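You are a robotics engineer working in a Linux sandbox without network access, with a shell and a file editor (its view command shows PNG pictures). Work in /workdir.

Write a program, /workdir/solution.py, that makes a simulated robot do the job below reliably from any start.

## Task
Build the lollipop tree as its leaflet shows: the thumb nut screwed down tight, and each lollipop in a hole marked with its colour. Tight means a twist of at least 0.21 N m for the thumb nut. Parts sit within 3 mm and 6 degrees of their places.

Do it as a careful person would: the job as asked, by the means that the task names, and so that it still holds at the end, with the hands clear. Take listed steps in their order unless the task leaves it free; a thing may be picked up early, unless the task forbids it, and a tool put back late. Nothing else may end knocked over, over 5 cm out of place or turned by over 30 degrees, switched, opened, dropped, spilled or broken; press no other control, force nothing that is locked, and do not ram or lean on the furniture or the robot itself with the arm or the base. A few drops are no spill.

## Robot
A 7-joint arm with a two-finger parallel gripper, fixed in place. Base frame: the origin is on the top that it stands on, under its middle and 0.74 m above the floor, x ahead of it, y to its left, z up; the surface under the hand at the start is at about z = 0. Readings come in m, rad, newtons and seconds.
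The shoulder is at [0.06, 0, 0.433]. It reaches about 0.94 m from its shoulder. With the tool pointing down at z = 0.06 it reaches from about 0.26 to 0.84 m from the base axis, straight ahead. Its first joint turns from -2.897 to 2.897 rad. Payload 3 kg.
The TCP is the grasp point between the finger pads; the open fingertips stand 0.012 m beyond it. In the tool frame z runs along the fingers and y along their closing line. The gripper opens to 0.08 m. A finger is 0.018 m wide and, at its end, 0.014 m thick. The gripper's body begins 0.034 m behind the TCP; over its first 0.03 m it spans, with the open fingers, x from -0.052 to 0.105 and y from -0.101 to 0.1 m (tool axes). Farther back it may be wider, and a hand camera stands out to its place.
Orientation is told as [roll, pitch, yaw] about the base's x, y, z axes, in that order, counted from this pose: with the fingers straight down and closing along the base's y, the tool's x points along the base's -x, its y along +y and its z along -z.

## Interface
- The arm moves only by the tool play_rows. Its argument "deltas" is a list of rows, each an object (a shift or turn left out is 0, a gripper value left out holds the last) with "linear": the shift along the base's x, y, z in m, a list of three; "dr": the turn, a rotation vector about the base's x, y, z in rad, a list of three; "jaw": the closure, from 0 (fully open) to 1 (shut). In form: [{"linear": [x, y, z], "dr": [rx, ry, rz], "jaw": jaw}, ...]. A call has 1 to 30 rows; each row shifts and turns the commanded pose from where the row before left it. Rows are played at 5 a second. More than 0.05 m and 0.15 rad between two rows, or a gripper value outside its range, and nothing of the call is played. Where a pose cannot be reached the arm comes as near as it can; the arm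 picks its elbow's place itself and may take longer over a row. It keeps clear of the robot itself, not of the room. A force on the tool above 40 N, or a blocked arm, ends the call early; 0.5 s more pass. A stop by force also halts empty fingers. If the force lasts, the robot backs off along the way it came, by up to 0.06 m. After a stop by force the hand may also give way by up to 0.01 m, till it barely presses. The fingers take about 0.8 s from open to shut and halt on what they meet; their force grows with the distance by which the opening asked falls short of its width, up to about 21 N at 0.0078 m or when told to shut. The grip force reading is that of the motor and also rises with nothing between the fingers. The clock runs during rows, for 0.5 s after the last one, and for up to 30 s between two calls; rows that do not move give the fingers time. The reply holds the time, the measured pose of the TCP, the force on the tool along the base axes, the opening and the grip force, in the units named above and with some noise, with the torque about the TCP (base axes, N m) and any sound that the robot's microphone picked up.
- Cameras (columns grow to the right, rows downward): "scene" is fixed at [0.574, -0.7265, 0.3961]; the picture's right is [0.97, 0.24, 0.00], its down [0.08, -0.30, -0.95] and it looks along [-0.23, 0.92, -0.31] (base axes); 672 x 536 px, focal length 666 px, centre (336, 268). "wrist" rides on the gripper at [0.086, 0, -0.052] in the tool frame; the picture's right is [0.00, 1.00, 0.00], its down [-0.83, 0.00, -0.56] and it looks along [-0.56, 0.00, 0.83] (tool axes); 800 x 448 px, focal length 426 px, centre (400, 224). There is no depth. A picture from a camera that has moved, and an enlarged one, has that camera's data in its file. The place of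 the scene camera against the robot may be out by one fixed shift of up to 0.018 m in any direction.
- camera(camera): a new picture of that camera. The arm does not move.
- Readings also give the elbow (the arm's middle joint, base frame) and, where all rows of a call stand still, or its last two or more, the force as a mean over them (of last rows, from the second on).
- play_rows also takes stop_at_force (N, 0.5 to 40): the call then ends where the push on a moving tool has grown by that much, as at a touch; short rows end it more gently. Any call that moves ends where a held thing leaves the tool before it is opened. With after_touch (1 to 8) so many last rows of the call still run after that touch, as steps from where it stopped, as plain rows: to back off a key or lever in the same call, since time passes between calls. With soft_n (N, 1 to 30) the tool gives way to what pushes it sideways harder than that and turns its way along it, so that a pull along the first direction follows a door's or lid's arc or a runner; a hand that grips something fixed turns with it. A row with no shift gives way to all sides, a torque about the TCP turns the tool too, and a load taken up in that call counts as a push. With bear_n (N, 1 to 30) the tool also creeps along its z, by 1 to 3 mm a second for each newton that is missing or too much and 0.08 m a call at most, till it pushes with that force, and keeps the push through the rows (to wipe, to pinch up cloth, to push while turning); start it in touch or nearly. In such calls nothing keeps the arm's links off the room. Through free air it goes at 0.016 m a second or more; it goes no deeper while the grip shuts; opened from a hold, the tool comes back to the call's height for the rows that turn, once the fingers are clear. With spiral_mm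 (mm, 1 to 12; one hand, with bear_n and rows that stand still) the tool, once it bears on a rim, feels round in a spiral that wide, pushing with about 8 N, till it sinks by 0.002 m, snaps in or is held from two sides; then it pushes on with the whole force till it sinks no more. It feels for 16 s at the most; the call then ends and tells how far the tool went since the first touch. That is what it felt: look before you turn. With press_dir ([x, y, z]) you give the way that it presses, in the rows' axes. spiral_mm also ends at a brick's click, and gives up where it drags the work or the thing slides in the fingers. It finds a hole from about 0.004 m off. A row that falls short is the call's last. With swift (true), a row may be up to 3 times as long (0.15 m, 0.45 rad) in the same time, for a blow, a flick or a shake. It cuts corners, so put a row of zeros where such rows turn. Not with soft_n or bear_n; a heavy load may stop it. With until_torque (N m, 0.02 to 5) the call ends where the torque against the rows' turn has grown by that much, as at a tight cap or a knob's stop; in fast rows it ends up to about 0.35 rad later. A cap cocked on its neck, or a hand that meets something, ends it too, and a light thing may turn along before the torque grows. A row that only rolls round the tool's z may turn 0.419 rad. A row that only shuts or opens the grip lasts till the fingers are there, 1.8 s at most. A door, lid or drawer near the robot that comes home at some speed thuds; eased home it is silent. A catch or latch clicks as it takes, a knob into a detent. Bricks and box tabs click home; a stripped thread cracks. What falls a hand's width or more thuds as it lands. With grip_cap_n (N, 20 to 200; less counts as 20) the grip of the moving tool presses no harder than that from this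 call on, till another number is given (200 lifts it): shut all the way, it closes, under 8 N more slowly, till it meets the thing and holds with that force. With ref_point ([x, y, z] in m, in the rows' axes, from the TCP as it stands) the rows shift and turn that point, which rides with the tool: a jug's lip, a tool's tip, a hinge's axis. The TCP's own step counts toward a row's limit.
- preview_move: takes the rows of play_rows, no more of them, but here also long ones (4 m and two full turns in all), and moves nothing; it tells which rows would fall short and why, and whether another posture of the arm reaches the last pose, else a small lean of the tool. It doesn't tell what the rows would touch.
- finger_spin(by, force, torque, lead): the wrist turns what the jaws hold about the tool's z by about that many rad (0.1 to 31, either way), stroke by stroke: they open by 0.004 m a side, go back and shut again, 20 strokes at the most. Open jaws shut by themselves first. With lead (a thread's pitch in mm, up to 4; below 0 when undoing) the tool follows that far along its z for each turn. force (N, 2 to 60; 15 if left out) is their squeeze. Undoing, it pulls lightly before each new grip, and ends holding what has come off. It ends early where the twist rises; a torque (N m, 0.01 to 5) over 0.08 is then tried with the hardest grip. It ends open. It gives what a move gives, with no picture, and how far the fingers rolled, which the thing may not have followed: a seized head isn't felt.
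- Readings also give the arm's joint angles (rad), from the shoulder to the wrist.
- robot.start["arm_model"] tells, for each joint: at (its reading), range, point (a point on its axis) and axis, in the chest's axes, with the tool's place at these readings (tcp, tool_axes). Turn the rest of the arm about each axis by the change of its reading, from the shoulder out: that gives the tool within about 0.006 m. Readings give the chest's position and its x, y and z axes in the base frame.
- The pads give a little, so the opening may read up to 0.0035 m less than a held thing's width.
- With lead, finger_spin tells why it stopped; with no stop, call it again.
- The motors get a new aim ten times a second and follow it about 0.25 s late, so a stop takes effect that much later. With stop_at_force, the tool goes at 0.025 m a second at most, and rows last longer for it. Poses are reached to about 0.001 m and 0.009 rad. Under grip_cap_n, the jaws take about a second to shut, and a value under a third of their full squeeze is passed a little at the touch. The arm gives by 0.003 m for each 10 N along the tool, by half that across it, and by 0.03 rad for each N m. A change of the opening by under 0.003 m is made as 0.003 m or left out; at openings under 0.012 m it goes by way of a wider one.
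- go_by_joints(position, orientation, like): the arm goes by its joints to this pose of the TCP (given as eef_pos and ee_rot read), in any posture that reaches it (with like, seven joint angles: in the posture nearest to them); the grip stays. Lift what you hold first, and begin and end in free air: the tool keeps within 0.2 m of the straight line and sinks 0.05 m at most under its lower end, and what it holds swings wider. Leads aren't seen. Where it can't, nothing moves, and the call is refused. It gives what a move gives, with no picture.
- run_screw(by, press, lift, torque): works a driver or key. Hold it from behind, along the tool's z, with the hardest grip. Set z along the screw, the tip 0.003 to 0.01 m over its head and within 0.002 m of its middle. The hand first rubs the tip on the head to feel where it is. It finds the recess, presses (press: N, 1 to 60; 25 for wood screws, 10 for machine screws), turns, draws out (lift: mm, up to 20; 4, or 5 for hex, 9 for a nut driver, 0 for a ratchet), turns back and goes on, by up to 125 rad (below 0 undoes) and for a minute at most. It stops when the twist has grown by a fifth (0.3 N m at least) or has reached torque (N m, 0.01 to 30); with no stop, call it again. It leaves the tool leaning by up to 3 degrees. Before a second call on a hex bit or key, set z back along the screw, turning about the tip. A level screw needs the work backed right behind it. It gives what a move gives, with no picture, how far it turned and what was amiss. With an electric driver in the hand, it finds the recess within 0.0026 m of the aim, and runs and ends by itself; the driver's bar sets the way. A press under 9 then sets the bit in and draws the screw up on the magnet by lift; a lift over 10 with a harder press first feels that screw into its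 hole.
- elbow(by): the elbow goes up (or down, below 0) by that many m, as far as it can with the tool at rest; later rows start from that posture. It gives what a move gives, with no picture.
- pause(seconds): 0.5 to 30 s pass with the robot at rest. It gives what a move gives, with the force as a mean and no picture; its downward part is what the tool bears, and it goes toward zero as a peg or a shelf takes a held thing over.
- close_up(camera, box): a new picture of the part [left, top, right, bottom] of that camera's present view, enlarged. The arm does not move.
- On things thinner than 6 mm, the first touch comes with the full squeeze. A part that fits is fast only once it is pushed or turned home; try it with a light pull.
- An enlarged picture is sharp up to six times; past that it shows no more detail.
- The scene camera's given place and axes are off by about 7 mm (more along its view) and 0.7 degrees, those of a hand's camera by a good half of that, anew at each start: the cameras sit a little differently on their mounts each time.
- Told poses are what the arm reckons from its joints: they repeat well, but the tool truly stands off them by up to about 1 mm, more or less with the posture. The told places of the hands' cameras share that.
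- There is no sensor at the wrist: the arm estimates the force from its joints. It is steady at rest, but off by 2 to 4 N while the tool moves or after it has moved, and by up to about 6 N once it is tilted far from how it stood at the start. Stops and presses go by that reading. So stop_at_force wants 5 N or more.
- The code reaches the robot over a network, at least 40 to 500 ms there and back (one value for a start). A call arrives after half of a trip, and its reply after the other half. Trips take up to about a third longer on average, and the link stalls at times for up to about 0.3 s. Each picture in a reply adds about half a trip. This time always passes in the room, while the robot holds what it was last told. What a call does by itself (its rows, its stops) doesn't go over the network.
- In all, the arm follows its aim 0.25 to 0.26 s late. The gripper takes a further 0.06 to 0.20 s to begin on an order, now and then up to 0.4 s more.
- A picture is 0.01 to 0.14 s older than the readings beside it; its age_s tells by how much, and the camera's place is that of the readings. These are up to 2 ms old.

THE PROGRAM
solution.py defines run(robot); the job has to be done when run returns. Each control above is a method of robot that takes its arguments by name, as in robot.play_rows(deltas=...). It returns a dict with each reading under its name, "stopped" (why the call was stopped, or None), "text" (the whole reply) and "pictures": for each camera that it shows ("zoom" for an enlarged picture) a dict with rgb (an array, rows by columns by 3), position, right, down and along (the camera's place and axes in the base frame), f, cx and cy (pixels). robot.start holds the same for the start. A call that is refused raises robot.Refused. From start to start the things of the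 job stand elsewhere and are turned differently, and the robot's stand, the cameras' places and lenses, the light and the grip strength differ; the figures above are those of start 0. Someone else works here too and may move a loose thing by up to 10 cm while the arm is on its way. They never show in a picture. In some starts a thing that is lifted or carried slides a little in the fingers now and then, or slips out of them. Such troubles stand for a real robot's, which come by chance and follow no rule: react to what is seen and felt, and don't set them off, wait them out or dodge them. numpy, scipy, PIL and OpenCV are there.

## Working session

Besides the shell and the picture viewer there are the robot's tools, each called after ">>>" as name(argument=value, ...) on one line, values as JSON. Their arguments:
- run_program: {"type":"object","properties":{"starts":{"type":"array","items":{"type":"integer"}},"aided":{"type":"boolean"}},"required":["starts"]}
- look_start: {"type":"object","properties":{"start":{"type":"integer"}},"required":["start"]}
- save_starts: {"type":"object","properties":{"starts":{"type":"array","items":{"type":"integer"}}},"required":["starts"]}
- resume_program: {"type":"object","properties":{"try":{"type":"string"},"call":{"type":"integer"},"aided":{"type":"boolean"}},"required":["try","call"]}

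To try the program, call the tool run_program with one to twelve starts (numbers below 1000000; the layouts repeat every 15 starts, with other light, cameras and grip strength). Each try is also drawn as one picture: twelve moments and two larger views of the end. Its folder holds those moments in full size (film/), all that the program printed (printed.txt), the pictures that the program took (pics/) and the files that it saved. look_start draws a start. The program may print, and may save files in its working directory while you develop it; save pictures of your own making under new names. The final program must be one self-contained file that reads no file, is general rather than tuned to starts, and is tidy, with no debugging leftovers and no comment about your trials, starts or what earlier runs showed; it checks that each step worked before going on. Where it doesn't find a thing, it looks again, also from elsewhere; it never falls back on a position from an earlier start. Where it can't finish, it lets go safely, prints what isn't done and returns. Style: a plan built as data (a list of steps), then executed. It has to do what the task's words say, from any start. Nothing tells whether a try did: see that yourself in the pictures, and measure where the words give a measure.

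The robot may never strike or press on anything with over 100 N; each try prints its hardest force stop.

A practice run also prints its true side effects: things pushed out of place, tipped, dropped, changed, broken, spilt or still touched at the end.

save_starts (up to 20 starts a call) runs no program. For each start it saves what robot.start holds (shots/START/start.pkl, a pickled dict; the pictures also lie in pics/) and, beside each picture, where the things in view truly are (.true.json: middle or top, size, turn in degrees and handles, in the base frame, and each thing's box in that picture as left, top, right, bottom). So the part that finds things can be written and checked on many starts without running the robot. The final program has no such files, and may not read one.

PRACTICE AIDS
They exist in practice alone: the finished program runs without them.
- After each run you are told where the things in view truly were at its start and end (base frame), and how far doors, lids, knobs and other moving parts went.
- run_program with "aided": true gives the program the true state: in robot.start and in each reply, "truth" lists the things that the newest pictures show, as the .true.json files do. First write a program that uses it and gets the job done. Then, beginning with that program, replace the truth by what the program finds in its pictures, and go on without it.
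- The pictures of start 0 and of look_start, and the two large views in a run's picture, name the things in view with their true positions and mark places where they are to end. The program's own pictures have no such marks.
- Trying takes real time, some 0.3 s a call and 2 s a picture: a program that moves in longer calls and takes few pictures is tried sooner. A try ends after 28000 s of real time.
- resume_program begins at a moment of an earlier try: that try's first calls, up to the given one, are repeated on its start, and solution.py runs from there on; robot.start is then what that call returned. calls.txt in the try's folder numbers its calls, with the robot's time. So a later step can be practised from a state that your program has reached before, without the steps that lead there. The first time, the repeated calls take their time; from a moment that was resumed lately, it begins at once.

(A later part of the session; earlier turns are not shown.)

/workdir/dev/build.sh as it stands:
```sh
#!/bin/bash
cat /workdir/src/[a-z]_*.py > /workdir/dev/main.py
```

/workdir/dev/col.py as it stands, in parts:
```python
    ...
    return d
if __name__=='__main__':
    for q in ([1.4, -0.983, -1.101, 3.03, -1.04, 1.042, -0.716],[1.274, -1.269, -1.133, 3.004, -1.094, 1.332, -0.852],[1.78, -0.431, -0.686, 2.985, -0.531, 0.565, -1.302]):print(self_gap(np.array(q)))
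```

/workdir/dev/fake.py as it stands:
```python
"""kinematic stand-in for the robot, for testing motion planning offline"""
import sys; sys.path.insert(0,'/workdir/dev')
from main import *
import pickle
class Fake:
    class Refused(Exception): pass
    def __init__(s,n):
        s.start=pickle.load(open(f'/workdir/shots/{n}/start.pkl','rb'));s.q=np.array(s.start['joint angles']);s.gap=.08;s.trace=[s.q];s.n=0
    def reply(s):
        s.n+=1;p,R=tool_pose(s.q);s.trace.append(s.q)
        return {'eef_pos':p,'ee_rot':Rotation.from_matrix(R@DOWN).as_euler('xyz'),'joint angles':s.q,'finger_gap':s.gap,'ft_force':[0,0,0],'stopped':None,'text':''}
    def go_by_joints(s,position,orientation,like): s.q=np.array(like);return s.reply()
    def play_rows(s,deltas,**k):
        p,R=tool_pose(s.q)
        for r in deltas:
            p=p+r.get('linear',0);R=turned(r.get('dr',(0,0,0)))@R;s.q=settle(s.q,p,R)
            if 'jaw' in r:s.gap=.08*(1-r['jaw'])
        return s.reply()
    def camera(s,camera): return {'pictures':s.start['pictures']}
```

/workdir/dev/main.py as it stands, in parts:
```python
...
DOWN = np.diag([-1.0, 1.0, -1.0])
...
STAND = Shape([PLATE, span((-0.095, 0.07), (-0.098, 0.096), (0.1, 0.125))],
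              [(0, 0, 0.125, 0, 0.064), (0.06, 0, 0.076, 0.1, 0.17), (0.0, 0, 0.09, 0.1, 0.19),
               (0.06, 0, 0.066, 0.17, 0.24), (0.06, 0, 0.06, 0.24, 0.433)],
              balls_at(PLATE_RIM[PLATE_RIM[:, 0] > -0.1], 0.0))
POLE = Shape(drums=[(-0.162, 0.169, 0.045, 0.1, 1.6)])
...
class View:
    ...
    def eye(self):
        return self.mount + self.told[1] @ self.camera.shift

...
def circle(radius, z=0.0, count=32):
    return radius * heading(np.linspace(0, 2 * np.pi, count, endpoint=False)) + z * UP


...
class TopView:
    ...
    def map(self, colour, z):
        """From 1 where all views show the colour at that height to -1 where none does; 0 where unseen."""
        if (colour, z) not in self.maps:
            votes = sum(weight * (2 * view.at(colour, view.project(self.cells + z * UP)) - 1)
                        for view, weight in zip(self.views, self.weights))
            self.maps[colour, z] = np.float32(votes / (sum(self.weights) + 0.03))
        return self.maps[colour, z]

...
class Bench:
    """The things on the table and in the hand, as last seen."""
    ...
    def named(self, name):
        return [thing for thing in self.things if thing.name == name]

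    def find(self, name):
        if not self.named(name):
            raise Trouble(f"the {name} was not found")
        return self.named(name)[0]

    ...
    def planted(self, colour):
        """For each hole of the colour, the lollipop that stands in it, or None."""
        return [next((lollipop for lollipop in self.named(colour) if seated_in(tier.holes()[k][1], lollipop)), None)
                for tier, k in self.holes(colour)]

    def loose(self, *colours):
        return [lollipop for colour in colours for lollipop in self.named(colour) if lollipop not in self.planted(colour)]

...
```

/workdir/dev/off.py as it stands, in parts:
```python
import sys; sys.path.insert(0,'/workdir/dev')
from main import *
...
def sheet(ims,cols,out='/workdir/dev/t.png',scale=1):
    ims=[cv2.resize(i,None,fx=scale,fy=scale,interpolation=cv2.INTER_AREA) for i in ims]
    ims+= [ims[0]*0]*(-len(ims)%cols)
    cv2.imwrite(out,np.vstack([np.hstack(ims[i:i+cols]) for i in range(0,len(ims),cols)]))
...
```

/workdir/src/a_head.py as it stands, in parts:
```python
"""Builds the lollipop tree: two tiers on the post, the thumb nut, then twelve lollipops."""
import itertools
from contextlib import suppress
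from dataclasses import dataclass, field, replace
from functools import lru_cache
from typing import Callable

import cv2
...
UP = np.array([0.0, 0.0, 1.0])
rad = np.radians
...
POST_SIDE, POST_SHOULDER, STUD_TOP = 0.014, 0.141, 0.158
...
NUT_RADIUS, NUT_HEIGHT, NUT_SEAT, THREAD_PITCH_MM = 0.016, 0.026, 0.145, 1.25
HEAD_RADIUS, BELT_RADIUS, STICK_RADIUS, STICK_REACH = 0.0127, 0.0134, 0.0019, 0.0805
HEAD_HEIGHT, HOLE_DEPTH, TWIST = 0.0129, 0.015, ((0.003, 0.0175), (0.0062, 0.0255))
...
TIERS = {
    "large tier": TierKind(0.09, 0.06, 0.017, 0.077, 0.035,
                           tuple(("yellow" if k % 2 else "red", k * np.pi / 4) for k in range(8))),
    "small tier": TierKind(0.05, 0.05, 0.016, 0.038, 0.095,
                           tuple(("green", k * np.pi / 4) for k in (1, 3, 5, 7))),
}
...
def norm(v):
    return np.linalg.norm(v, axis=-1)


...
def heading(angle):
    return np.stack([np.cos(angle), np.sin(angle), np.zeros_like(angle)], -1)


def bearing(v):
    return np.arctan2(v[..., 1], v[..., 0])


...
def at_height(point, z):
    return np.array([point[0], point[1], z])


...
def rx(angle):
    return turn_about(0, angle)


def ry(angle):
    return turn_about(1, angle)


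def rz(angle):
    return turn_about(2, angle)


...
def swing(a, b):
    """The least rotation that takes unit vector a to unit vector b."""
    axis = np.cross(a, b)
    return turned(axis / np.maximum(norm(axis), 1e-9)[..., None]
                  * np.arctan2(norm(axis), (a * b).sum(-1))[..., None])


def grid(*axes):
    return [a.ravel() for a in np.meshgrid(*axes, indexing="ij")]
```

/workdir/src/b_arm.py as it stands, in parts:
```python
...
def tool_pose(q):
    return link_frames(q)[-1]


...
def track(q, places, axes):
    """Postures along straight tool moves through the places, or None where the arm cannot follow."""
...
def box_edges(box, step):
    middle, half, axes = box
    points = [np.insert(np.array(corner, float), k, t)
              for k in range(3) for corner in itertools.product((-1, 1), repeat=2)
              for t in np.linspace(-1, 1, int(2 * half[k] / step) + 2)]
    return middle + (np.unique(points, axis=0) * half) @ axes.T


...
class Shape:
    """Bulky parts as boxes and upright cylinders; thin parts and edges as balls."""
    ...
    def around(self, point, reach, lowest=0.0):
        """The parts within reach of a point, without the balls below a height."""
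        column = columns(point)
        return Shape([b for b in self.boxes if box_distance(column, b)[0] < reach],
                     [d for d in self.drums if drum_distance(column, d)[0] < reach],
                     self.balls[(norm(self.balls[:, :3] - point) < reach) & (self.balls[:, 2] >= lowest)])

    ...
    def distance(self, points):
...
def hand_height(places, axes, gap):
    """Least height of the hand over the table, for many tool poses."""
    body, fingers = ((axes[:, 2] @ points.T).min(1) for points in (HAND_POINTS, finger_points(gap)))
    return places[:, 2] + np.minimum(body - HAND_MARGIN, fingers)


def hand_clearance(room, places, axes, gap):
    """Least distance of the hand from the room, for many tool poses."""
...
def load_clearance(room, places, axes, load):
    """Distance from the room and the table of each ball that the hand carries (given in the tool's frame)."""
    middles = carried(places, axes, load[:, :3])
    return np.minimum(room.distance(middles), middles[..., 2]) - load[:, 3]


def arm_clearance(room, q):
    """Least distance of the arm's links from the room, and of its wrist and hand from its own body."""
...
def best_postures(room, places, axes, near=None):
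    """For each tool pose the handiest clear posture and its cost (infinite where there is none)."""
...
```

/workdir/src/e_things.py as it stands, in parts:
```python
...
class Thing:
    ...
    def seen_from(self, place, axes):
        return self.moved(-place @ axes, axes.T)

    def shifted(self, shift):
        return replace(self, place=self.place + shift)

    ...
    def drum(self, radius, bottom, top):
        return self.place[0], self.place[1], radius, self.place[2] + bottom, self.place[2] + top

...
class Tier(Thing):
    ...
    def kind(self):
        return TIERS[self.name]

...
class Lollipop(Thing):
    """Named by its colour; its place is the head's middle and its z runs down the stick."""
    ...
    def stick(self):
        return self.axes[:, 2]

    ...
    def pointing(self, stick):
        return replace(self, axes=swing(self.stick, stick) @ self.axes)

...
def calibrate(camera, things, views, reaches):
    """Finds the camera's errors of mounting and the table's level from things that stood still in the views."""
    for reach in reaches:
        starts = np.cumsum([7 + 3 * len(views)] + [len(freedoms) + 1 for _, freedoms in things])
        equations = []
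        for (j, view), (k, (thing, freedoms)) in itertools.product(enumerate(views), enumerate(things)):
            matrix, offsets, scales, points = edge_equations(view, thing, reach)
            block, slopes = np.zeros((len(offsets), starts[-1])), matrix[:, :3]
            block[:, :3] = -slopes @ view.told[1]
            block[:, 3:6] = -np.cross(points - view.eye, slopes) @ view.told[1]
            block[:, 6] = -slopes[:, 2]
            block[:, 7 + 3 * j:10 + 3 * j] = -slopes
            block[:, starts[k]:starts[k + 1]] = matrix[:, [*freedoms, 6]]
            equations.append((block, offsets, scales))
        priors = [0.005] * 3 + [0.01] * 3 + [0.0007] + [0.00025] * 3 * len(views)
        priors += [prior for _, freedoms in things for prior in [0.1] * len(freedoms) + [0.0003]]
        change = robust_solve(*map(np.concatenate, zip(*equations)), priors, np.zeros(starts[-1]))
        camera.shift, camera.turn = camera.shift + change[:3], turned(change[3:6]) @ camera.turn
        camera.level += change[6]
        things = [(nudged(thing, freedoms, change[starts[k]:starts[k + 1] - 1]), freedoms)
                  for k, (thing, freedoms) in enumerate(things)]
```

```bash
cd /workdir; cat > src/h_plan.py <<'E'


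# ---------------------------------------------------------------- planning to take and to leave things

@dataclass(frozen=True)
class Holds:
    """Ways to hold a thing: its places and axes in the tool's frame, and how much each is disliked."""
    places: np.ndarray
    axes: np.ndarray
    costs: np.ndarray
    width: float  # the opening that is read when it is held
    gaps: tuple  # openings for coming and going, the widest first

    def only(self, held):
        return replace(self, places=held.place[None], axes=held.axes[None], costs=np.zeros(1))


@dataclass
class Way:
    """Straight legs of the tool away from a pose, as the shifts to their corners, and the posture at their end."""
    shifts: np.ndarray
    q: np.ndarray


@dataclass
class Visit:
    """A pose in which the hand takes or leaves a thing, with its ways there when empty and when loaded."""
    thing: Thing
    holds: Holds
    place: np.ndarray
    axes: np.ndarray
    gap: float
    empty: Way
    loaded: Way
    cost: float

    @property
    def held(self):
        return self.thing.seen_from(self.place, self.axes)


def spins(degrees):
    return rad(np.arange(0, 360, degrees))


def first(found):
    return next(iter(found), None)


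def tier_holds(kind):
    pitch = rad([50, 60, 40, 70, 30])
    axes = np.swapaxes(ry(pitch) @ DOWN, 1, 2)
    return Holds(-(kind.height - 0.012) * axes[..., 2], axes, 2 * np.abs(pitch - pitch[0]), 2 * kind.hub + 0.0005,
                 (0.06, 0.05))


def nut_holds(pitches=(0,)):
    axes = np.swapaxes(ry(rad(pitches)) @ DOWN, 1, 2)
    return Holds(-0.016 * axes[..., 2], axes, rad(pitches), 0.0305, (0.052, 0.044, 0.039))


def lollipop_holds(pitches, skews, offsets, stations, width, gaps):
    """Holds by the stick's angles from the fingers, the grasped point's offset and its station along the stick."""
    pitch, skew, k, station = grid(rad(pitches), rad(skews), np.arange(len(offsets)), stations)
    axes, offset = ry(pitch) @ rx(skew), np.array(offsets)[k]
    places = offset - station[:, None] * axes[..., 2]
    shape = Lollipop("", np.zeros(3), np.eye(3)).shape()
    back = np.swapaxes(axes, 1, 2)
    free = hand_clearance(shape, -(back @ places[..., None])[..., 0], back, width + 0.003) > -0.001
    costs = 1.5 * np.abs(skew) + (norm(offset) / 0.009) ** 2 + 10 * (station - stations[0])
    return Holds(places, axes, np.where(free, costs, np.inf), width, gaps)


HEAD_OFFSETS, HEAD_GAPS = ((0, 0, 0), (0, 0, 0.003), (-0.003, 0, 0.005), (0, 0, 0.007)), (0.042, 0.036, 0.032)
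PLANTING_HOLDS = lollipop_holds(np.arange(24, 57, 5.0), np.arange(-24, 25, 12), HEAD_OFFSETS, [0.0], 0.0256, HEAD_GAPS)
SHIFTING_HOLDS = (
    lollipop_holds(np.arange(-165, 180, 15), np.arange(-45, 46, 15), HEAD_OFFSETS[1::2], [0.0], 0.0256, HEAD_GAPS),
    lollipop_holds(np.r_[-150:-29:15, 30:151:15], [0], ((0, 0, 0.004), (0, 0, 0.007)), [0.04, 0.05, 0.062], 0.003,
                   (0.022, 0.014)),
)


def tool_poses(places, axes, held_places, held_axes):
    """Where the tool is when a thing that it holds so stands so."""
    tools = axes @ np.swapaxes(held_axes, -1, -2)
    return places - (tools @ held_places[..., None])[..., 0], tools


def rate_poses(room, places, axes, costs, gap, least, near=None, most=2000):
    """The costs of tool poses with tightness and awkwardness added (infinite: impossible), and their postures."""
    height, postures = hand_height(places, axes, gap), np.zeros((len(places), 7))
    costs = costs + np.where(height > 0.0003, 0.6 * np.maximum(0, 1 - height / 0.003) ** 2, np.inf)
    k = np.flatnonzero(np.isfinite(costs))
    if len(k):
        middle = places[k].mean(0)
        gaps = hand_clearance((room + STAND + POLE).around(middle, 0.21 + norm(places[k] - middle).max()),
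                              places[k], axes[k], gap)
        costs[k] += np.where(gaps > least, 2 * np.maximum(0, 1 - gaps / 0.012) ** 2, np.inf)
    order = np.argsort(costs)[:np.isfinite(costs).sum()]
    costs[order[most:]] = np.inf
    for k in np.array_split(order[:most], len(order[:most]) // 400 + 1):
        postures[k], effort = best_postures(room, places[k], axes[k], near)
        costs[k] += effort
    return costs, postures


def likeness(places, axes, place, turn):
    """1 for tool poses that are the same as the given one, falling to 0 as they differ."""
    return np.exp(-(norm(places - place) / 0.03) ** 2 - 2 * (3 - (axes * turn).sum((1, 2))))


def legs_away(axes, loaded, rise):
    """Ways out from a pose, the plainest first."""
    back = -axes[:, 2]
    backing = [[0.07 * back], [0.07 * back, 0.07 * UP], [0.03 * back, 0.1 * UP], [0.13 * back]]
    rising = [[0.08 * UP], [0.15 * UP]]
    sliding = [[lift * UP, length * heading(bearing(back) + turn), 0.1 * UP] for length in (0.05, 0.12)
               for lift in (0.032, 0.008) for turn in rad([0, 45, -45, 90, -90, 135, -135, 180])]
    if rise:
        return [[rise * UP] + legs for legs in [[], [0.04 * UP]] + backing + rising]
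    return (rising + backing if loaded else backing + rising) + sliding


def find_way(room, q, gap, load=None, rise=0.0):
    """A way out from a posture on which nothing gets tighter than it is there."""
    place, axes = tool_pose(q)
    near = (room + STAND + POLE).around(place, 0.45)

    def gaps_at(shifts):
        poses = place + shifts, np.broadcast_to(axes, (len(shifts), 3, 3))
        found = np.minimum(hand_clearance(near, *poses, gap), 4 * hand_height(*poses, gap))
        return np.column_stack([found] + ([] if load is None else [load_clearance(near, *poses, load)]))

    needed = np.minimum(gaps_at(np.zeros((1, 3))), 0.005) - 0.001
    for legs in legs_away(axes, load is not None, rise):
        corners = np.cumsum([np.zeros(3)] + legs, 0)
        between = np.vstack([np.linspace(a, b, int(norm(b - a) / 0.007) + 2) for a, b in zip(corners, corners[1:])])
        if gaps_at(corners[-1:]).min() > 0.016 and all((gaps_at(part) > needed).all() for part in (between[2::5], between)):
            path = track(q, place + corners[1:], axes)
            if path is not None and np.min(arm_clearance(room, path)) > 0:
                return Way(corners, path[-1])
    return None


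def candidates(things, holds, turns):
    """Tool poses for every thing, hold and turn about the thing's axis, with the thing's and the hold's number."""
    t, h, turn = grid(np.arange(len(things)), np.arange(len(holds.costs)), turns)
    places, axes = (np.array([getattr(thing, key) for thing in things]) for key in ("place", "axes"))
    return *tool_poses(places[t], axes[t] @ rz(turn), holds.places[h], holds.axes[h]), t, h


def visits(bench, room, things, holds, turns, dislike=None, least=0.0015, rise=0.0):
    """Visits at which the hand holds one of the things where it stands or is to stand, the best first."""
    places, axes, t, h = candidates(things, holds, turns)
    costs = holds.costs[h] + (0 if dislike is None else dislike(places, axes, t))
    for setback in bench.setbacks:
        costs = costs + 3 * likeness(places, axes, setback.place, setback.axes) + (norm(places - setback.place) < 0.02)
    costs, postures = rate_poses(room, places, axes, costs, holds.gaps[-1], least, bench.arm.q, most=600)
    for _ in range(10):
        k = costs.argmin()
        if np.isinf(costs[k]):
            return
        thing, pose = things[t[k]], (places[k:k + 1], axes[k:k + 1])
        rooms = [min(hand_clearance(room + STAND, *pose, gap)[0], 4 * hand_height(*pose, gap)[0], 0.004) for gap in holds.gaps]
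        gap = holds.gaps[np.argmax(np.array(rooms) > rooms[-1] - 0.0004)]
        load = thing.seen_from(places[k], axes[k]).shape().balls
        loaded = find_way(room, postures[k], holds.width, load, rise)
        empty = loaded and find_way(room + thing.shape(), postures[k], gap)
        if empty:
            yield Visit(thing, holds, places[k], axes[k], gap, empty, loaded, costs[k])
        costs += 2 * likeness(places, axes, places[k], axes[k])
        costs[k] = np.inf


def grown_tree(bench):
    """The room that the tree will take when it is finished."""
    foot = bench.find("foot")
    return sum((Tier(name, at_height(foot.place, kind.seat), foot.axes).shape() for name, kind in TIERS.items()),
               Shape(drums=[foot.drum(0.088, 0.06, 0.134), foot.drum(0.052, 0.1, 0.194)]))


def lollipop_picks(bench, room, lollipop, holds, least=0.0015):
    return visits(bench, room, [lollipop], holds, spins(10 if len(holds.costs) < 200 else 15), least=least,
                  rise=0.045 * (lollipop.stick[2] < -0.95))


def resting_places(bench, thing):
    """Poses for the thing on free parts of the table from which it is easy to take again, and their costs."""
    place, yaw = bench.leaflet
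    room = bench.room(thing) + (grown_tree(bench) if bench.named("foot") else Shape())
    spots = place + np.column_stack(grid(np.arange(-0.42, 0.46, 0.025), np.arange(-0.46, -0.07, 0.025), [0])) @ rz(yaw).T
    free = (room + STAND).distance(spots + HEAD_HEIGHT * UP) - (thing.kind.radius if isinstance(thing, Tier) else 0.047)
    costs = (np.where(free > 0.005, 4 * np.maximum(0, 1 - free / 0.09) ** 2, np.inf) + 4 * np.abs(norm(spots) - 0.52)
             + norm(spots - bench.arm.place))
    things, prices = [], []
    for _ in range(5):
        spot = spots[costs.argmin()]
        if isinstance(thing, Lollipop):
            slope = np.arccos((STICK_RADIUS - HEAD_HEIGHT) / STICK_REACH)
            things += [Lollipop(thing.name, spot + HEAD_HEIGHT * UP - 0.034 * heading(a), rz(a) @ ry(slope)) for a in spins(30)]
        else:
            things += [replace(thing, place=spot, axes=np.eye(3))]
        prices += [costs.min()] * (len(things) - len(prices))
        costs[norm(spots - spot) < 0.1] = np.inf
    if isinstance(thing, Lollipop):
        plain = PLANTING_HOLDS.only(Lollipop("", 0.003 * UP, ry(rad(39))))
        prices += rate_poses(room, *candidates(things, plain, [np.pi])[:2], 0.0, HEAD_GAPS[0], 0.008)[0]
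    return things, np.array(prices)


def layings(bench, held, holds, places=None):
    """Visits at which the held thing can be put down; a lollipop may be let go a little above the table."""
    things, costs = places or resting_places(bench, held)
    lifts = (0.001, 0.004, 0.008) if isinstance(held, Lollipop) else (0.0,)
    costs = (costs[:, None] + 150 * np.array(lifts)).ravel()
    return visits(bench, bench.room(), [thing.shifted(lift * UP) for thing in things for lift in lifts], holds.only(held),
                  spins(15), lambda places, axes, t: costs[t], least=0.005)


def standing_in(bench, colour):
    """A lollipop as it is to stand in each free hole of the colour, those nearest the robot first."""
    holes = [tier.holes()[k][1] for (tier, k), taken in zip(bench.holes(colour), bench.planted(colour)) if not taken]
    return [Lollipop(colour, hole + (STICK_REACH - HOLE_DEPTH) * UP, DOWN) for hole in sorted(holes, key=norm)]


def pick_for_planting(bench, colour):
    """The best visit to a loose lollipop that gives a hold with which it can go into a hole, or None."""
    tips = PLANTING_HOLDS.places + STICK_REACH * PLANTING_HOLDS.axes[..., 2]
    border = bench.camera.border(tips)
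    costs = PLANTING_HOLDS.costs + np.where(border > 25, np.maximum(0, 1 - border / 80) ** 2, np.inf)
    for target in standing_in(bench, colour):
        places, axes, _, h = candidates([target], PLANTING_HOLDS, spins(15))
        rated = rate_poses(bench.room(), places, axes, costs[h], HEAD_GAPS[-1], 0.003)[0]
        holds = replace(PLANTING_HOLDS, costs=rated.reshape(len(costs), -1).min(1))
        picks = [first(lollipop_picks(bench, bench.room(lollipop), lollipop, holds)) for lollipop in bench.loose(colour)]
        if any(picks):
            return min(filter(None, picks), key=lambda pick: pick.cost)
    return None


def pick_for_shifting(bench, lollipop, room, least):
    """A visit to the lollipop that gives a hold with which it can be laid down in a better place, or None."""
    places = resting_places(bench, lollipop)
    picks = [pick for holds in SHIFTING_HOLDS for pick in islice(lollipop_picks(bench, room, lollipop, holds, least), 4)]
    return first(pick for pick in sorted(picks, key=lambda pick: pick.cost)
                 if first(layings(bench, pick.held, pick.holds, places)))
E
python - <<'E'
p='/workdir/src/a_head.py';s=open(p).read()
s=s.replace("import itertools\n","").replace("from functools import lru_cache\n","from functools import lru_cache\nfrom itertools import islice, product\n")
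open(p,'w').write(s)
import glob
for p in glob.glob('/workdir/src/*.py'):
    s=open(p).read();open(p,'w').write(s.replace('itertools.product','product'))
p='/workdir/src/e_things.py';s=open(p).read()
s=s.replace('''        return replace(self, axes=swing(self.stick, stick) @ self.axes)''','''        return replace(self, axes=rz(bearing(stick)) @ ry(np.arccos(np.clip(stick[2], -1, 1))))''')
open(p,'w').write(s)
E
dev/build.sh; cat > /tmp/g1.py <<'E'
import sys; sys.path.insert(0,'/workdir/dev')
from off import *
from fake import Fake
np.set_printoptions(precision=2,suppress=True,linewidth=220)
def mk(s):
    b=Bench(Fake(s));b.camera,b.leaflet,b.things=pickle.load(open(f'/workdir/dev/bench{s}.pkl','rb'));b.surveys=1
    for t in b.things:
        if isinstance(t,Lollipop): t.axes=t.pointing(t.stick).axes
    return b
def desc(v):
    if v is None: return 'NONE'
    h=v.held;return 'c%.1f gap%d a%d f%d off%s clr%.1f legs%d/%d'%(v.cost,v.gap*1e3,np.degrees(np.arctan2(h.axes[0,2],h.axes[2,2])),np.degrees(np.arcsin(h.axes[1,2])),(h.place*1e3).round().astype(int),v.clr*1e3 if hasattr(v,'clr') else 0,len(v.empty.shifts)-1,len(v.loaded.shifts)-1)
if __name__=='__main__':
 print([ (len(h.costs),np.isfinite(h.costs).sum()) for h in (PLANTING_HOLDS,*SHIFTING_HOLDS)])
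 for s in map(int,sys.argv[1:]):
    b=mk(s);foot=b.find('foot');t0=time.time()
    for n,k in TIERS.items():
        t=b.find(n);H=tier_holds(k);room=b.room(t);seat=Tier(n,at_height(foot.place,k.seat),foot.axes);put=None
        for v in visits(b,room,[t],H,spins(15)):
            put=first(visits(b,room,[seat],H.only(v.held),spins(90),rise=STUD_TOP+.03-k.seat))
            if put:break
        else: v=None
        print(s,n,desc(v),'|',desc(put),'%.1fs'%(time.time()-t0));t0=time.time()
        t.place,t.axes=seat.place,seat.axes
    t=b.find('nut');v=first(visits(b,b.room(t),[t],nut_holds(),spins(15)));t.place=at_height(foot.place,NUT_SEAT)
    print(s,'nut',desc(v),'|',desc(first(visits(b,b.room(t),[t],nut_holds(),spins(15),rise=.04))))
    for c in ('green','red','yellow'):
      for i in range(8):
        if not b.loose(c):break
        t0=time.time();v=pick_for_planting(b,c);t1=time.time()
        if v is None:
            for l in b.loose(c):
                v=pick_for_shifting(b,l,b.room(l),.0015)
                if v:break
            print(s,c,'  SHIFT',l.place,l.stick,desc(v),'%.1f %.1fs'%(t1-t0,time.time()-t1),flush=True)
            if v is None:
                for l in b.loose(c): b.things.remove(l)
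                break
            b.things.remove(l);p=first(layings(b,v.held,v.holds));b.things.append(p.thing);continue
        b.things.remove(v.thing);T=standing_in(b,c)
        p=first(visits(b,b.room(),T,v.holds.only(v.held),spins(7.5),lambda p,a,t:2*t,rise=.045))
        if p is None or v.cost>3.5 or p.thing is not T[0]: print(s,c,desc(v),'|',desc(p),p and T.index(p.thing),'%.1f %.1fs'%(t1-t0,time.time()-t1),flush=True)
        b.things.append((p and p.thing) or T[0])
E
export OMP_NUM_THREADS=1 OPENBLAS_NUM_THREADS=1; time python /tmp/g1.py 8 0
```

```text
[(140, np.int64(140)), (322, np.int64(188)), (108, np.int64(89))]
8 large tier c2.4 gap60 a110 f0 off[-45   0  16] clr0.0 legs2/1 | c0.1 gap60 a110 f0 off[-45   0  16] clr0.0 legs2/1 0.7s
8 small tier c0.1 gap60 a130 f0 off[-29   0  24] clr0.0 legs1/1 | c0.1 gap60 a130 f0 off[-29   0  24] clr0.0 legs1/1 0.2s
8 nut c0.1 gap52 a180 f0 off[ 221 -289 -129] clr0.0 legs1/1 | c0.9 gap52 a180 f0 off[ 0  0 16] clr0.0 legs1/1
8 green   SHIFT [ 0.54 -0.11  0.01] [ 0.46 -0.88 -0.13] NONE 2.6 0.2s
8 red   SHIFT [0.39 0.38 0.01] [-0.03  0.99 -0.14] NONE 1.8 0.8s
8 yellow c2.2 gap42 a54 f11 off[-3  0  5] clr0.0 legs2/1 | c2.3 gap42 a54 f11 off[-3  0  5] clr0.0 legs1/2 1 1.9 0.3s
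8 yellow   SHIFT [0.51 0.14 0.01] [ 0.35 -0.93 -0.13] NONE 1.1 0.4s
0 large tier c2.6 gap60 a110 f0 off[-45   0  16] clr0.0 legs2/1 | c0.1 gap60 a110 f0 off[-45   0  16] clr0.0 legs1/1 0.4s
0 small tier c0.1 gap60 a130 f0 off[-29   0  24] clr0.0 legs1/1 | c0.1 gap60 a130 f0 off[-29   0  24] clr0.0 legs1/1 0.2s
0 nut c2.9 gap52 a180 f0 off[-144  -10 -129] clr0.0 legs1/1 | c1.2 gap52 a180 f0 off[ 0  0 16] clr0.0 legs1/1
0 green c3.7 gap32 a53 f-12 off[0 0 7] clr0.0 legs2/1 | c0.6 gap42 a53 f-12 off[0 0 7] clr0.0 legs1/1 0 2.1 0.1s
0 green   SHIFT [0.7  0.13 0.01] [-0.78 -0.61 -0.13] NONE 3.9 0.7s
0 red c3.2 gap32 a29 f-24 off[-3  0  5] clr0.0 legs1/1 | c2.4 gap42 a29 f-24 off[-3  0  5] clr0.0 legs1/1 1 0.7 0.3s
0 red c5.6 gap42 a39 f-24 off[-3  0  5] clr0.0 legs1/1 | c2.4 gap42 a39 f-24 off[-3  0  5] clr0.0 legs1/1 1 0.6 0.2s
0 red   SHIFT [ 0.63 -0.11  0.01] [-0.01  0.99 -0.13] NONE 1.8 0.7s
0 yellow c2.1 gap42 a39 f-12 off[0 0 7] clr0.0 legs1/1 | c2.5 gap42 a39 f-12 off[0 0 7] clr0.0 legs1/2 1 1.3 0.2s
0 yellow c4.8 gap42 a54 f-12 off[0 0 7] clr0.0 legs1/1 | c2.5 gap42 a54 f-12 off[0 0 7] clr0.0 legs2/1 1 1.0 0.2s
0 yellow c3.5 gap36 a54 f-24 off[-3  0  5] clr0.0 legs2/1 | c2.4 gap42 a54 f-24 off[-3  0  5] clr0.0 legs1/1 1 2.4 0.1s
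0 yellow   SHIFT [0.47 0.17 0.01] [ 0.68 -0.72 -0.13] NONE 1.2 0.1s
real	0m43.088s
user	0m35.275s
sys	0m7.601s
```

```bash
cd /workdir; cat > /tmp/g2.py <<'E'
import sys; sys.path.insert(0,'/tmp')
from g1 import *
def plot(b,marks=()):
    im=np.full((520,620,3),235,np.uint8);P=lambda p:(int(310-p[1]*450),int(440-p[0]*450))
    r=b.room()+STAND
    for m,h,a in r.boxes:
        if h.max()<.5: cv2.polylines(im,[cv2.convexHull(np.int32([P(p) for p in box_edges((m,h,a),1.)]))],True,(90,90,90))
    for x,y,rr,lo,hi in r.drums: cv2.circle(im,P((x,y)),int(rr*450),(120,120,120))
    for t in b.things:
        if isinstance(t,Lollipop):
            c=dict(red=(0,0,255),green=(0,160,0),yellow=(0,190,230))[t.name];cv2.circle(im,P(t.place),6,c,-1);cv2.line(im,P(t.place),P(t.tip),c,2)
    for m in marks: cv2.circle(im,P(m),11,(255,0,255),1)
    return im
if __name__=='__main__':
    b=mk(8);l=min(b.loose('green'),key=lambda l:norm(l.place-(.54,-.11,0)))
    sheet([plot(b,[l.place,(.39,.38),(.51,.14)]),plot(mk(0),[(.7,.13),(.63,-.11),(.47,.17)])],2)
    pl=resting_places(b,l);print(pl[1],[t.place for t in pl[0][::12]])
    for H in (PLANTING_HOLDS,*SHIFTING_HOLDS):
        for v in islice(lollipop_picks(b,b.room(l),l,H),3): print(desc(v),desc(first(layings(b,v.held,v.holds,pl))))
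E
python /tmp/g2.py
```

```text
[inf inf inf inf inf inf inf inf inf inf inf inf inf inf inf inf inf inf inf inf inf inf inf inf inf inf inf inf inf inf inf inf inf inf inf inf inf inf inf inf inf inf inf inf inf inf inf inf inf inf inf inf inf inf
 inf inf inf inf inf inf] [array([ 0.4 , -0.34,  0.01]), array([ 0.33, -0.27,  0.01]), array([ 0.63, -0.36,  0.01]), array([ 0.19, -0.1 ,  0.01]), array([ 0.58, -0.27,  0.01])]
```

View /workdir/dev/t.png

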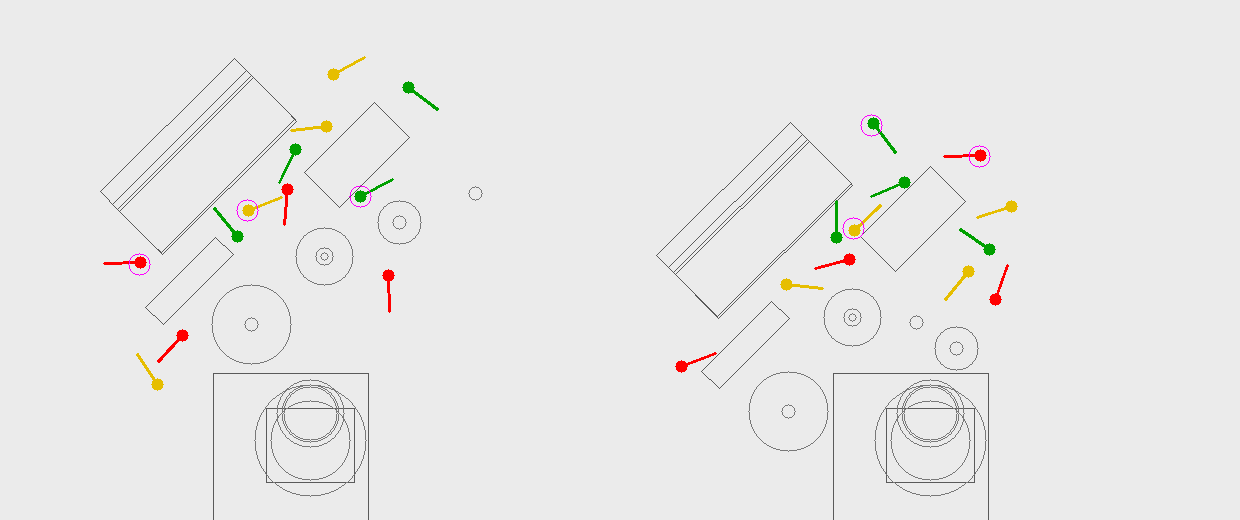

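```bash
cd /workdir; python - <<'E'
p='/workdir/src/h_plan.py';s=open(p).read()
s=s.replace('Lollipop("", 0.003 * UP, ry(rad(39)))','Lollipop("", np.array(HEAD_OFFSETS[2]), ry(rad(39)))')
s=s.replace("((0, 0, 0.004), (0, 0, 0.007)), [0.04, 0.05, 0.062], 0.003,\n                   (0.022, 0.014)),","[(0, 0, z) for z in (0.003, 0.006, 0.0075, 0.009)],\n                   [0.04, 0.05, 0.06, 0.068], 0.003, (0.022, 0.013)),")
s=s.replace("HEAD_OFFSETS[1::2]","HEAD_OFFSETS[1:]")
open(p,'w').write(s)
E
dev/build.sh; sed -i 's/ clr%.1f / /; s/,v.clr\*1e3 if hasattr(v,.clr.) else 0//; s/ or v.cost>3.5 or p.thing is not T\[0\]/ or v.cost>5/' /tmp/g1.py
export OMP_NUM_THREADS=1 OPENBLAS_NUM_THREADS=1; python /tmp/g1.py 0 1 2 3 4 5 6 7 > /tmp/o1 2>&1 & python /tmp/g1.py 8 9 10 11 12 13 14 > /tmp/o2 2>&1; wait; cat /tmp/o1 /tmp/o2 | sed 's/off\[[^]]*\] legs\(.*|\)/legs\1/'
```

```text
[(140, np.int64(140)), (483, np.int64(292)), (288, np.int64(239))]
0 large tier c2.6 gap60 a110 f0 legs2/1 | c0.1 gap60 a110 f0 off[-45   0  16] legs1/1 0.4s
0 small tier c0.1 gap60 a130 f0 legs1/1 | c0.1 gap60 a130 f0 off[-29   0  24] legs1/1 0.2s
0 nut c2.9 gap52 a180 f0 legs1/1 | c1.2 gap52 a180 f0 off[ 0  0 16] legs1/1
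0 green   SHIFT [0.57 0.06 0.01] [-0.39  0.91 -0.14] c2.5 gap13 a90 f0 off[-40   0   9] legs1/1 4.2 0.9s
0 green   SHIFT [0.7  0.13 0.01] [-0.78 -0.61 -0.13] c0.3 gap42 a90 f0 off[0 0 3] legs1/1 1.4 0.8s
0 red c5.6 gap42 a39 f-24 legs1/1 | c2.4 gap42 a39 f-24 off[-3  0  5] legs1/1 1 0.6 0.2s
0 red   SHIFT [0.4  0.18 0.01] [-0.26  0.96 -0.13] c2.7 gap42 a59 f29 off[0 0 7] legs1/1 1.8 0.6s
0 red   SHIFT [ 0.63 -0.11  0.01] [-0.01  0.99 -0.13] c0.2 gap42 a90 f0 off[0 0 3] legs1/1 0.5 0.9s
0 red c2.7 gap42 a29 f-23 legs1/1 | NONE None 0.6 0.2s
0 yellow   SHIFT [0.47 0.17 0.01] [ 0.68 -0.72 -0.13] c2.5 gap42 a-90 f45 off[-3  0  5] legs2/2 1.0 0.8s
0 yellow c2.4 gap42 a39 f-12 legs1/1 | NONE None 1.2 0.5s
1 large tier c2.5 gap60 a120 f0 legs1/2 | c0.5 gap60 a120 f0 off[-42   0  24] legs1/1 0.5s
1 small tier c0.2 gap60 a130 f0 legs1/1 | c0.1 gap60 a130 f0 off[-29   0  24] legs1/1 0.2s
1 nut c0.2 gap52 a180 f0 legs1/1 | c1.2 gap52 a180 f0 off[ 0  0 16] legs1/1
1 green   SHIFT [ 0.28 -0.33  0.01] [-0.98 -0.11 -0.14] NONE 1.2 0.4s
1 red   SHIFT [ 0.25 -0.41  0.01] [-0.14 -0.98 -0.13] c2.6 gap42 a-90 f-44 off[-3  0  5] legs1/1 3.1 0.8s
1 red   SHIFT [ 0.36 -0.24  0.01] [ 0.85  0.51 -0.14] c0.4 gap42 a90 f0 off[0 0 3] legs1/1 1.8 0.8s
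1 red   SHIFT [0.52 0.02 0.01] [-0.44  0.89 -0.14] c0.3 gap42 a90 f0 off[0 0 3] legs1/1 0.9 1.2s
1 yellow c3.1 gap42 a54 f0 legs1/1 | NONE None 0.8 0.3s
2 large tier c3.0 gap60 a120 f0 legs1/2 | c0.4 gap60 a120 f0 off[-42   0  24] legs1/1 0.6s
2 small tier c0.1 gap60 a130 f0 legs1/1 | c0.1 gap60 a130 f0 off[-29   0  24] legs1/1 0.1s
2 nut c0.1 gap52 a180 f0 legs1/1 | c1.3 gap52 a180 f0 off[ 0  0 16] legs1/1
2 green   SHIFT [ 0.43 -0.41  0.01] [ 0.13 -0.98 -0.13] c2.0 gap42 a-75 f44 off[-3  0  5] legs1/1 5.1 0.7s
2 green   SHIFT [ 0.44 -0.24  0.01] [-0.84  0.54 -0.06] c2.8 gap22 a59 f0 off[-52   0 -21] legs2/2 3.0 1.8s
2 green   SHIFT [ 0.26 -0.44  0.01] [ 0.07  0.99 -0.12] NONE 0.9 0.1s
2 red   SHIFT [0.45 0.04 0.01] [-0.13  0.98 -0.13] c1.7 gap32 a-90 f0 off[-3  0  5] legs1/1 2.0 0.7s
2 red   SHIFT [ 0.28 -0.31  0.01] [ 0.96 -0.23 -0.14] NONE 1.4 0.1s
2 yellow c5.4 gap42 a43 f-12 legs1/1 | c2.2 gap42 a43 f-12 off[-3  0  5] legs1/2 1 0.8 0.1s
2 yellow   SHIFT [ 0.2  -0.31  0.01] [-0.32 -0.94 -0.13] c0.7 gap42 a105 f0 off[0 0 3] legs1/1 1.6 0.8s
2 yellow   SHIFT [ 0.36 -0.69  0.01] [-0.45  0.88 -0.13] c0.3 gap42 a90 f0 off[0 0 3] legs1/1 0.6 0.7s
3 large tier c2.8 gap60 a110 f0 legs1/1 | c0.1 gap60 a110 f0 off[-45   0  16] legs1/1 0.7s
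3 small tier c0.2 gap60 a130 f0 legs1/1 | c0.1 gap60 a130 f0 off[-29   0  24] legs1/1 0.2s
3 nut c1.7 gap52 a180 f0 legs1/1 | c1.3 gap52 a180 f0 off[ 0  0 16] legs1/1
3 green   SHIFT [ 0.81 -0.23  0.01] [-0.7   0.7  -0.13] c0.6 gap42 a90 f0 off[0 0 3] legs1/1 1.2 0.7s
3 red   SHIFT [ 0.54 -0.03  0.01] [-0.69 -0.71 -0.14] c2.4 gap22 a-90 f0 off[60  0  9] legs1/1 0.7 0.4s
3 yellow   SHIFT [ 0.8  -0.12  0.01] [-0.5   0.86 -0.13] c0.3 gap42 a90 f0 off[0 0 3] legs1/1 1.1 0.5s
3 yellow   SHIFT [ 0.65 -0.    0.01] [-0.7   0.7  -0.13] NONE 0.5 0.1s
4 large tier c3.5 gap60 a110 f0 legs1/1 | c0.1 gap60 a110 f0 off[-45   0  16] legs1/1 0.4s
4 small tier c1.1 gap60 a150 f0 legs1/1 | c0.4 gap60 a150 f0 off[-19   0  33] legs1/1 0.1s
4 nut NONE | c1.0 gap52 a180 f0 off[ 0  0 16] legs1/1
4 green   SHIFT [ 0.64 -0.06  0.01] [ 0.57  0.81 -0.13] c1.3 gap22 a-90 f0 off[50  0  9] legs1/1 3.1 0.5s
4 green   SHIFT [ 0.14 -0.19  0.01] [-0.34 -0.93 -0.14] c1.2 gap22 a90 f0 off[-40   0   7] legs1/1 1.8 0.8s
4 green   SHIFT [ 0.08 -0.15  0.01] [-0.94 -0.32 -0.14] NONE 0.9 0.1s
4 red   SHIFT [ 0.79 -0.04  0.01] [-0.94 -0.32 -0.09] c1.0 gap42 a75 f0 off[-3  0  5] legs1/1 1.6 1.3s
4 red   SHIFT [ 0.32 -0.14  0.01] [ 0.68 -0.72 -0.14] NONE 0.8 0.1s
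4 yellow   SHIFT [ 0.45 -0.24  0.01] [-0.86  0.49 -0.14] c0.5 gap42 a90 f0 off[0 0 3] legs1/1 2.8 0.7s
4 yellow   SHIFT [ 0.54 -0.14  0.01] [-0.47  0.87 -0.14] c0.3 gap42 a75 f0 off[0 0 3] legs1/1 2.3 0.8s
4 yellow   SHIFT [ 0.48 -0.19  0.01] [ 0.98  0.13 -0.15] c2.6 gap32 a75 f-30 off[0 0 3] legs1/1 1.5 0.9s
5 large tier c3.3 gap60 a110 f0 legs2/1 | c0.1 gap60 a110 f0 off[-45   0  16] legs1/1 0.6s
5 small tier c0.2 gap60 a130 f0 legs1/1 | c0.1 gap60 a130 f0 off[-29   0  24] legs1/1 0.2s
5 nut c0.1 gap52 a180 f0 legs1/1 | c0.7 gap52 a180 f0 off[ 0  0 16] legs1/1
5 green   SHIFT [0.39 0.39 0.01] [-0.27 -0.95 -0.13] c0.2 gap42 a75 f0 off[0 0 3] legs2/2 1.2 1.2s
5 red c5.7 gap42 a54 f11 legs2/1 | NONE None 0.5 0.1s
5 yellow   SHIFT [0.5  0.08 0.01] [ 0.99 -0.04 -0.14] NONE 1.4 0.2s
6 large tier c3.1 gap60 a110 f0 legs1/1 | c0.2 gap60 a110 f0 off[-45   0  16] legs1/1 0.2s
6 small tier c0.2 gap60 a130 f0 legs1/1 | c0.2 gap60 a130 f0 off[-29   0  24] legs1/1 0.1s
6 nut c0.1 gap52 a180 f0 legs1/1 | c0.7 gap52 a180 f0 off[ 0  0 16] legs1/1
6 green   SHIFT [ 0.44 -0.31  0.01] [-0.76  0.64  0.11] NONE 1.1 1.8s
6 red   SHIFT [ 0.3  -0.52  0.01] [-0.17  0.98 -0.14] c2.9 gap13 a-90 f0 off[40  0  9] legs1/1 3.6 0.5s
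6 red   SHIFT [ 0.49 -0.24  0.01] [-0.98 -0.18 -0.13] c1.4 gap22 a59 f0 off[-35   0 -11] legs1/1 1.9 0.7s
6 red   SHIFT [ 0.49 -0.05  0.01] [-0.23 -0.97 -0.11] NONE 0.9 0.2s
6 yellow   SHIFT [ 0.31 -0.6   0.01] [-0.52 -0.84 -0.12] c0.9 gap22 a90 f0 off[-40   0   7] legs1/1 3.8 0.5s
6 yellow   SHIFT [0.31 0.15 0.01] [ 0.03 -0.99 -0.14] c0.5 gap42 a-75 f0 off[0 0 3] legs1/1 3.4 0.9s
6 yellow   SHIFT [ 0.61 -0.53  0.01] [-0.78 -0.62 -0.09] c1.0 gap22 a90 f0 off[-50   0   6] legs1/1 1.3 1.0s
7 large tier NONE | NONE 0.7s
7 small tier c2.0 gap60 a150 f0 legs1/1 | c0.4 gap60 a150 f0 off[-19   0  33] legs1/1 0.1s
7 nut c0.1 gap52 a180 f0 legs1/1 | c0.9 gap52 a180 f0 off[ 0  0 16] legs1/1
7 green   SHIFT [ 0.38 -0.07  0.01] [ 0.52 -0.85 -0.14] c1.9 gap42 a-90 f45 off[-3  0  5] legs1/1 2.7 0.9s
7 green   SHIFT [ 0.44 -0.19  0.01] [-0.25 -0.96 -0.13] NONE 1.1 0.1s
7 red   SHIFT [ 0.26 -0.33  0.01] [ 0.97 -0.22 -0.13] c1.7 gap22 a-90 f0 off[60  0  9] legs1/1 0.8 0.8s
7 yellow   SHIFT [ 0.47 -0.    0.01] [-0.73 -0.67 -0.14] c3.2 gap42 a-119 f-44 off[-3  0  5] legs1/1 1.7 0.3s
7 yellow   SHIFT [ 0.67 -0.02  0.01] [-0.64 -0.76 -0.13] NONE 1.1 0.1s
[(140, np.int64(140)), (483, np.int64(292)), (288, np.int64(239))]
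8 large tier c2.4 gap60 a110 f0 legs2/1 | c0.1 gap60 a110 f0 off[-45   0  16] legs2/1 0.7s
8 small tier c0.1 gap60 a130 f0 legs1/1 | c0.1 gap60 a130 f0 off[-29   0  24] legs1/1 0.2s
8 nut c0.1 gap52 a180 f0 legs1/1 | c0.9 gap52 a180 f0 off[ 0  0 16] legs1/1
8 green   SHIFT [0.64 0.03 0.01] [-0.89  0.43 -0.13] c2.0 gap42 a-105 f-45 off[-3  0  5] legs1/1 2.9 0.7s
8 green   SHIFT [ 0.54 -0.11  0.01] [ 0.46 -0.88 -0.13] c2.6 gap13 a-90 f0 off[40  0  9] legs1/1 1.4 0.6s
8 red   SHIFT [ 0.36 -0.17  0.01] [-0.99 -0.03 -0.13] c1.6 gap42 a-135 f-30 off[-3  0  5] legs1/1 1.8 0.9s
8 red   SHIFT [0.39 0.38 0.01] [-0.03  0.99 -0.14] c0.9 gap42 a-119 f-14 off[-3  0  5] legs2/2 0.8 1.2s
8 yellow   SHIFT [0.51 0.14 0.01] [ 0.35 -0.93 -0.13] c1.4 gap32 a-75 f14 off[0 0 7] legs1/1 0.8 0.9s
9 large tier c2.6 gap60 a110 f0 legs1/1 | c0.2 gap60 a110 f0 off[-45   0  16] legs2/1 0.5s
9 small tier c0.2 gap60 a130 f0 legs1/1 | c0.2 gap60 a130 f0 off[-29   0  24] legs1/1 0.2s
9 nut c0.1 gap52 a180 f0 legs1/1 | c1.0 gap52 a180 f0 off[ 0  0 16] legs2/1
9 green   SHIFT [ 0.49 -0.45  0.01] [ 0.02 -0.01  1.  ] NONE 1.2 0.8s
9 yellow   SHIFT [ 0.48 -0.19  0.01] [-0.14 -0.98 -0.12] c3.7 gap42 a-90 f45 off[-3  0  5] legs2/1 2.2 0.7s
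9 yellow   SHIFT [ 0.17 -0.16  0.01] [ 0.7  -0.7  -0.13] NONE 1.3 0.1s
10 large tier c2.4 gap60 a120 f0 legs1/2 | c0.4 gap60 a120 f0 off[-42   0  24] legs2/1 0.5s
10 small tier c0.1 gap60 a130 f0 legs1/1 | c0.1 gap60 a130 f0 off[-29   0  24] legs1/1 0.2s
10 nut c0.1 gap52 a180 f0 legs1/1 | c0.8 gap52 a180 f0 off[ 0  0 16] legs1/1
10 green   SHIFT [0.57 0.1  0.01] [-0.53 -0.84 -0.13] c0.2 gap42 a75 f0 off[0 0 3] legs1/1 2.6 0.6s
10 green   SHIFT [0.52 0.14 0.01] [-0.82  0.56 -0.13] c3.1 gap42 a-90 f-44 off[-3  0  5] legs1/1 0.8 0.5s
10 red   SHIFT [ 0.72 -0.    0.01] [-0.35 -0.93 -0.13] c0.3 gap42 a90 f0 off[0 0 3] legs1/1 1.6 0.6s
10 red   SHIFT [ 0.46 -0.1   0.01] [ 0.99  0.09 -0.14] c1.9 gap36 a-105 f45 off[-3  0  5] legs1/1 0.7 0.9s
10 yellow   SHIFT [ 0.74 -0.31  0.01] [-0.11  0.98 -0.13] c0.3 gap42 a90 f0 off[0 0 3] legs1/1 1.6 0.8s
10 yellow   SHIFT [ 0.81 -0.1   0.01] [-0.52  0.85 -0.13] c0.3 gap42 a90 f0 off[0 0 3] legs1/1 0.8 0.9s
11 large tier c3.2 gap60 a110 f0 legs2/1 | c0.2 gap60 a110 f0 off[-45   0  16] legs1/1 0.9s
11 small tier c0.1 gap60 a130 f0 legs1/1 | c0.1 gap60 a130 f0 off[-29   0  24] legs1/1 0.2s
11 nut c0.2 gap52 a180 f0 legs1/1 | c0.9 gap52 a180 f0 off[ 0  0 16] legs2/1
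11 green   SHIFT [ 0.48 -0.27  0.01] [-0.28  0.95 -0.14] c2.2 gap36 a90 f30 off[0 0 7] legs1/1 3.0 0.6s
11 green   SHIFT [ 0.41 -0.66  0.01] [ 0.69  0.71 -0.13] c1.7 gap42 a-90 f-30 off[-3  0  5] legs1/1 1.3 0.6s
11 red   SHIFT [ 0.24 -0.38  0.01] [ 0.9  -0.41 -0.13] c2.1 gap36 a-105 f45 off[-3  0  5] legs1/1 1.8 0.7s
11 red   SHIFT [ 0.41 -0.24  0.01] [ 0.18 -0.97 -0.14] c2.9 gap36 a-105 f-45 off[-3  0  5] legs1/1 1.0 0.7s
11 yellow   SHIFT [ 0.22 -0.45  0.01] [ 0.61 -0.78 -0.13] c0.6 gap42 a-105 f0 off[-3  0  5] legs1/1 1.9 0.8s
11 yellow   SHIFT [ 0.48 -0.38  0.01] [-0.46 -0.88 -0.14] c2.0 gap36 a-90 f29 off[0 0 7] legs2/1 1.0 0.7s
11 yellow c1.4 gap42 a38 f0 legs1/1 | NONE None 1.1 1.2s
12 large tier c3.8 gap60 a110 f0 legs1/1 | c0.1 gap60 a110 f0 off[-45   0  16] legs1/1 0.6s
12 small tier c0.1 gap60 a130 f0 legs1/1 | c0.1 gap60 a130 f0 off[-29   0  24] legs1/1 0.2s
12 nut c0.1 gap52 a180 f0 legs1/1 | c1.3 gap52 a180 f0 off[ 0  0 16] legs1/1
12 green   SHIFT [ 0.47 -0.16  0.01] [ 0.17  0.98 -0.13] NONE 1.2 0.2s
12 red   SHIFT [ 0.48 -0.07  0.01] [-0.89 -0.44 -0.12] c1.6 gap32 a75 f-30 off[0 0 3] legs1/1 1.8 0.7s
12 red   SHIFT [ 0.51 -0.16  0.01] [-0.61 -0.78 -0.13] c2.6 gap42 a-119 f30 off[0 0 7] legs2/1 0.9 0.6s
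12 yellow   SHIFT [ 0.49 -0.28  0.01] [-0.02 -0.99 -0.13] NONE 2.3 0.4s
13 large tier c4.0 gap60 a120 f0 legs1/1 | c0.5 gap60 a120 f0 off[-42   0  24] legs1/1 0.8s
13 small tier c0.2 gap60 a130 f0 legs1/1 | c0.1 gap60 a130 f0 off[-29   0  24] legs1/1 0.1s
13 nut c0.5 gap52 a180 f0 legs1/1 | c0.8 gap52 a180 f0 off[ 0  0 16] legs1/1
13 green   SHIFT [0.45 0.15 0.01] [ 0.68  0.72 -0.12] c1.0 gap22 a-90 f0 off[40  0  8] legs1/1 2.8 0.9s
13 green   SHIFT [ 0.49 -0.06  0.01] [ 0.67 -0.73 -0.14] NONE 1.2 0.1s
13 red   SHIFT [0.59 0.09 0.01] [-0.3  -0.94 -0.13] c1.4 gap36 a75 f-14 off[-3  0  5] legs1/1 3.3 0.9s
13 red   SHIFT [0.77 0.02 0.01] [ 0.2  -0.97 -0.14] c0.6 gap42 a105 f0 off[0 0 3] legs1/1 1.8 0.7s
13 red   SHIFT [0.37 0.38 0.01] [-0.92  0.39 -0.08] c0.3 gap42 a90 f0 off[0 0 3] legs1/1 0.9 0.9s
13 yellow   SHIFT [0.54 0.11 0.01] [-0.5   0.86 -0.13] c3.0 gap42 a-90 f44 off[-3  0  5] legs1/1 1.9 0.9s
13 yellow   SHIFT [0.42 0.28 0.01] [ 0.6  -0.79 -0.12] NONE 0.8 0.2s
14 large tier c3.2 gap60 a110 f0 legs2/1 | c0.2 gap60 a110 f0 off[-45   0  16] legs1/1 0.7s
14 small tier c0.6 gap60 a140 f0 legs2/1 | c0.3 gap60 a140 f0 off[-24   0  29] legs1/1 0.3s
14 nut c0.2 gap52 a180 f0 legs1/1 | c1.4 gap52 a180 f0 off[ 0  0 16] legs1/1
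14 green   SHIFT [ 0.08 -0.2   0.01] [ 0.99 -0.01 -0.14] c2.2 gap36 a-119 f45 off[-3  0  5] legs1/1 2.9 0.5s
14 green   SHIFT [0.5  0.04 0.01] [ 0.8  -0.59 -0.13] c0.5 gap42 a105 f0 off[0 0 3] legs1/1 1.1 0.8s
14 red   SHIFT [ 0.54 -0.15  0.01] [-0.99  0.04 -0.13] c2.2 gap13 a90 f0 off[-60   0   9] legs1/1 6.7 2.5s
14 red   SHIFT [0.77 0.04 0.01] [ 0.64  0.76 -0.12] c0.4 gap42 a-90 f0 off[0 0 3] legs1/1 4.0 2.8s
14 red   SHIFT [ 0.28 -0.29  0.08] [-0.02 -0.   -1.  ] NONE 2.0 1.2s
14 yellow   SHIFT [ 0.52 -0.17  0.01] [-0.97 -0.2  -0.11] c1.7 gap42 a75 f-29 off[0 0 7] legs1/1 1.1 0.7s
```

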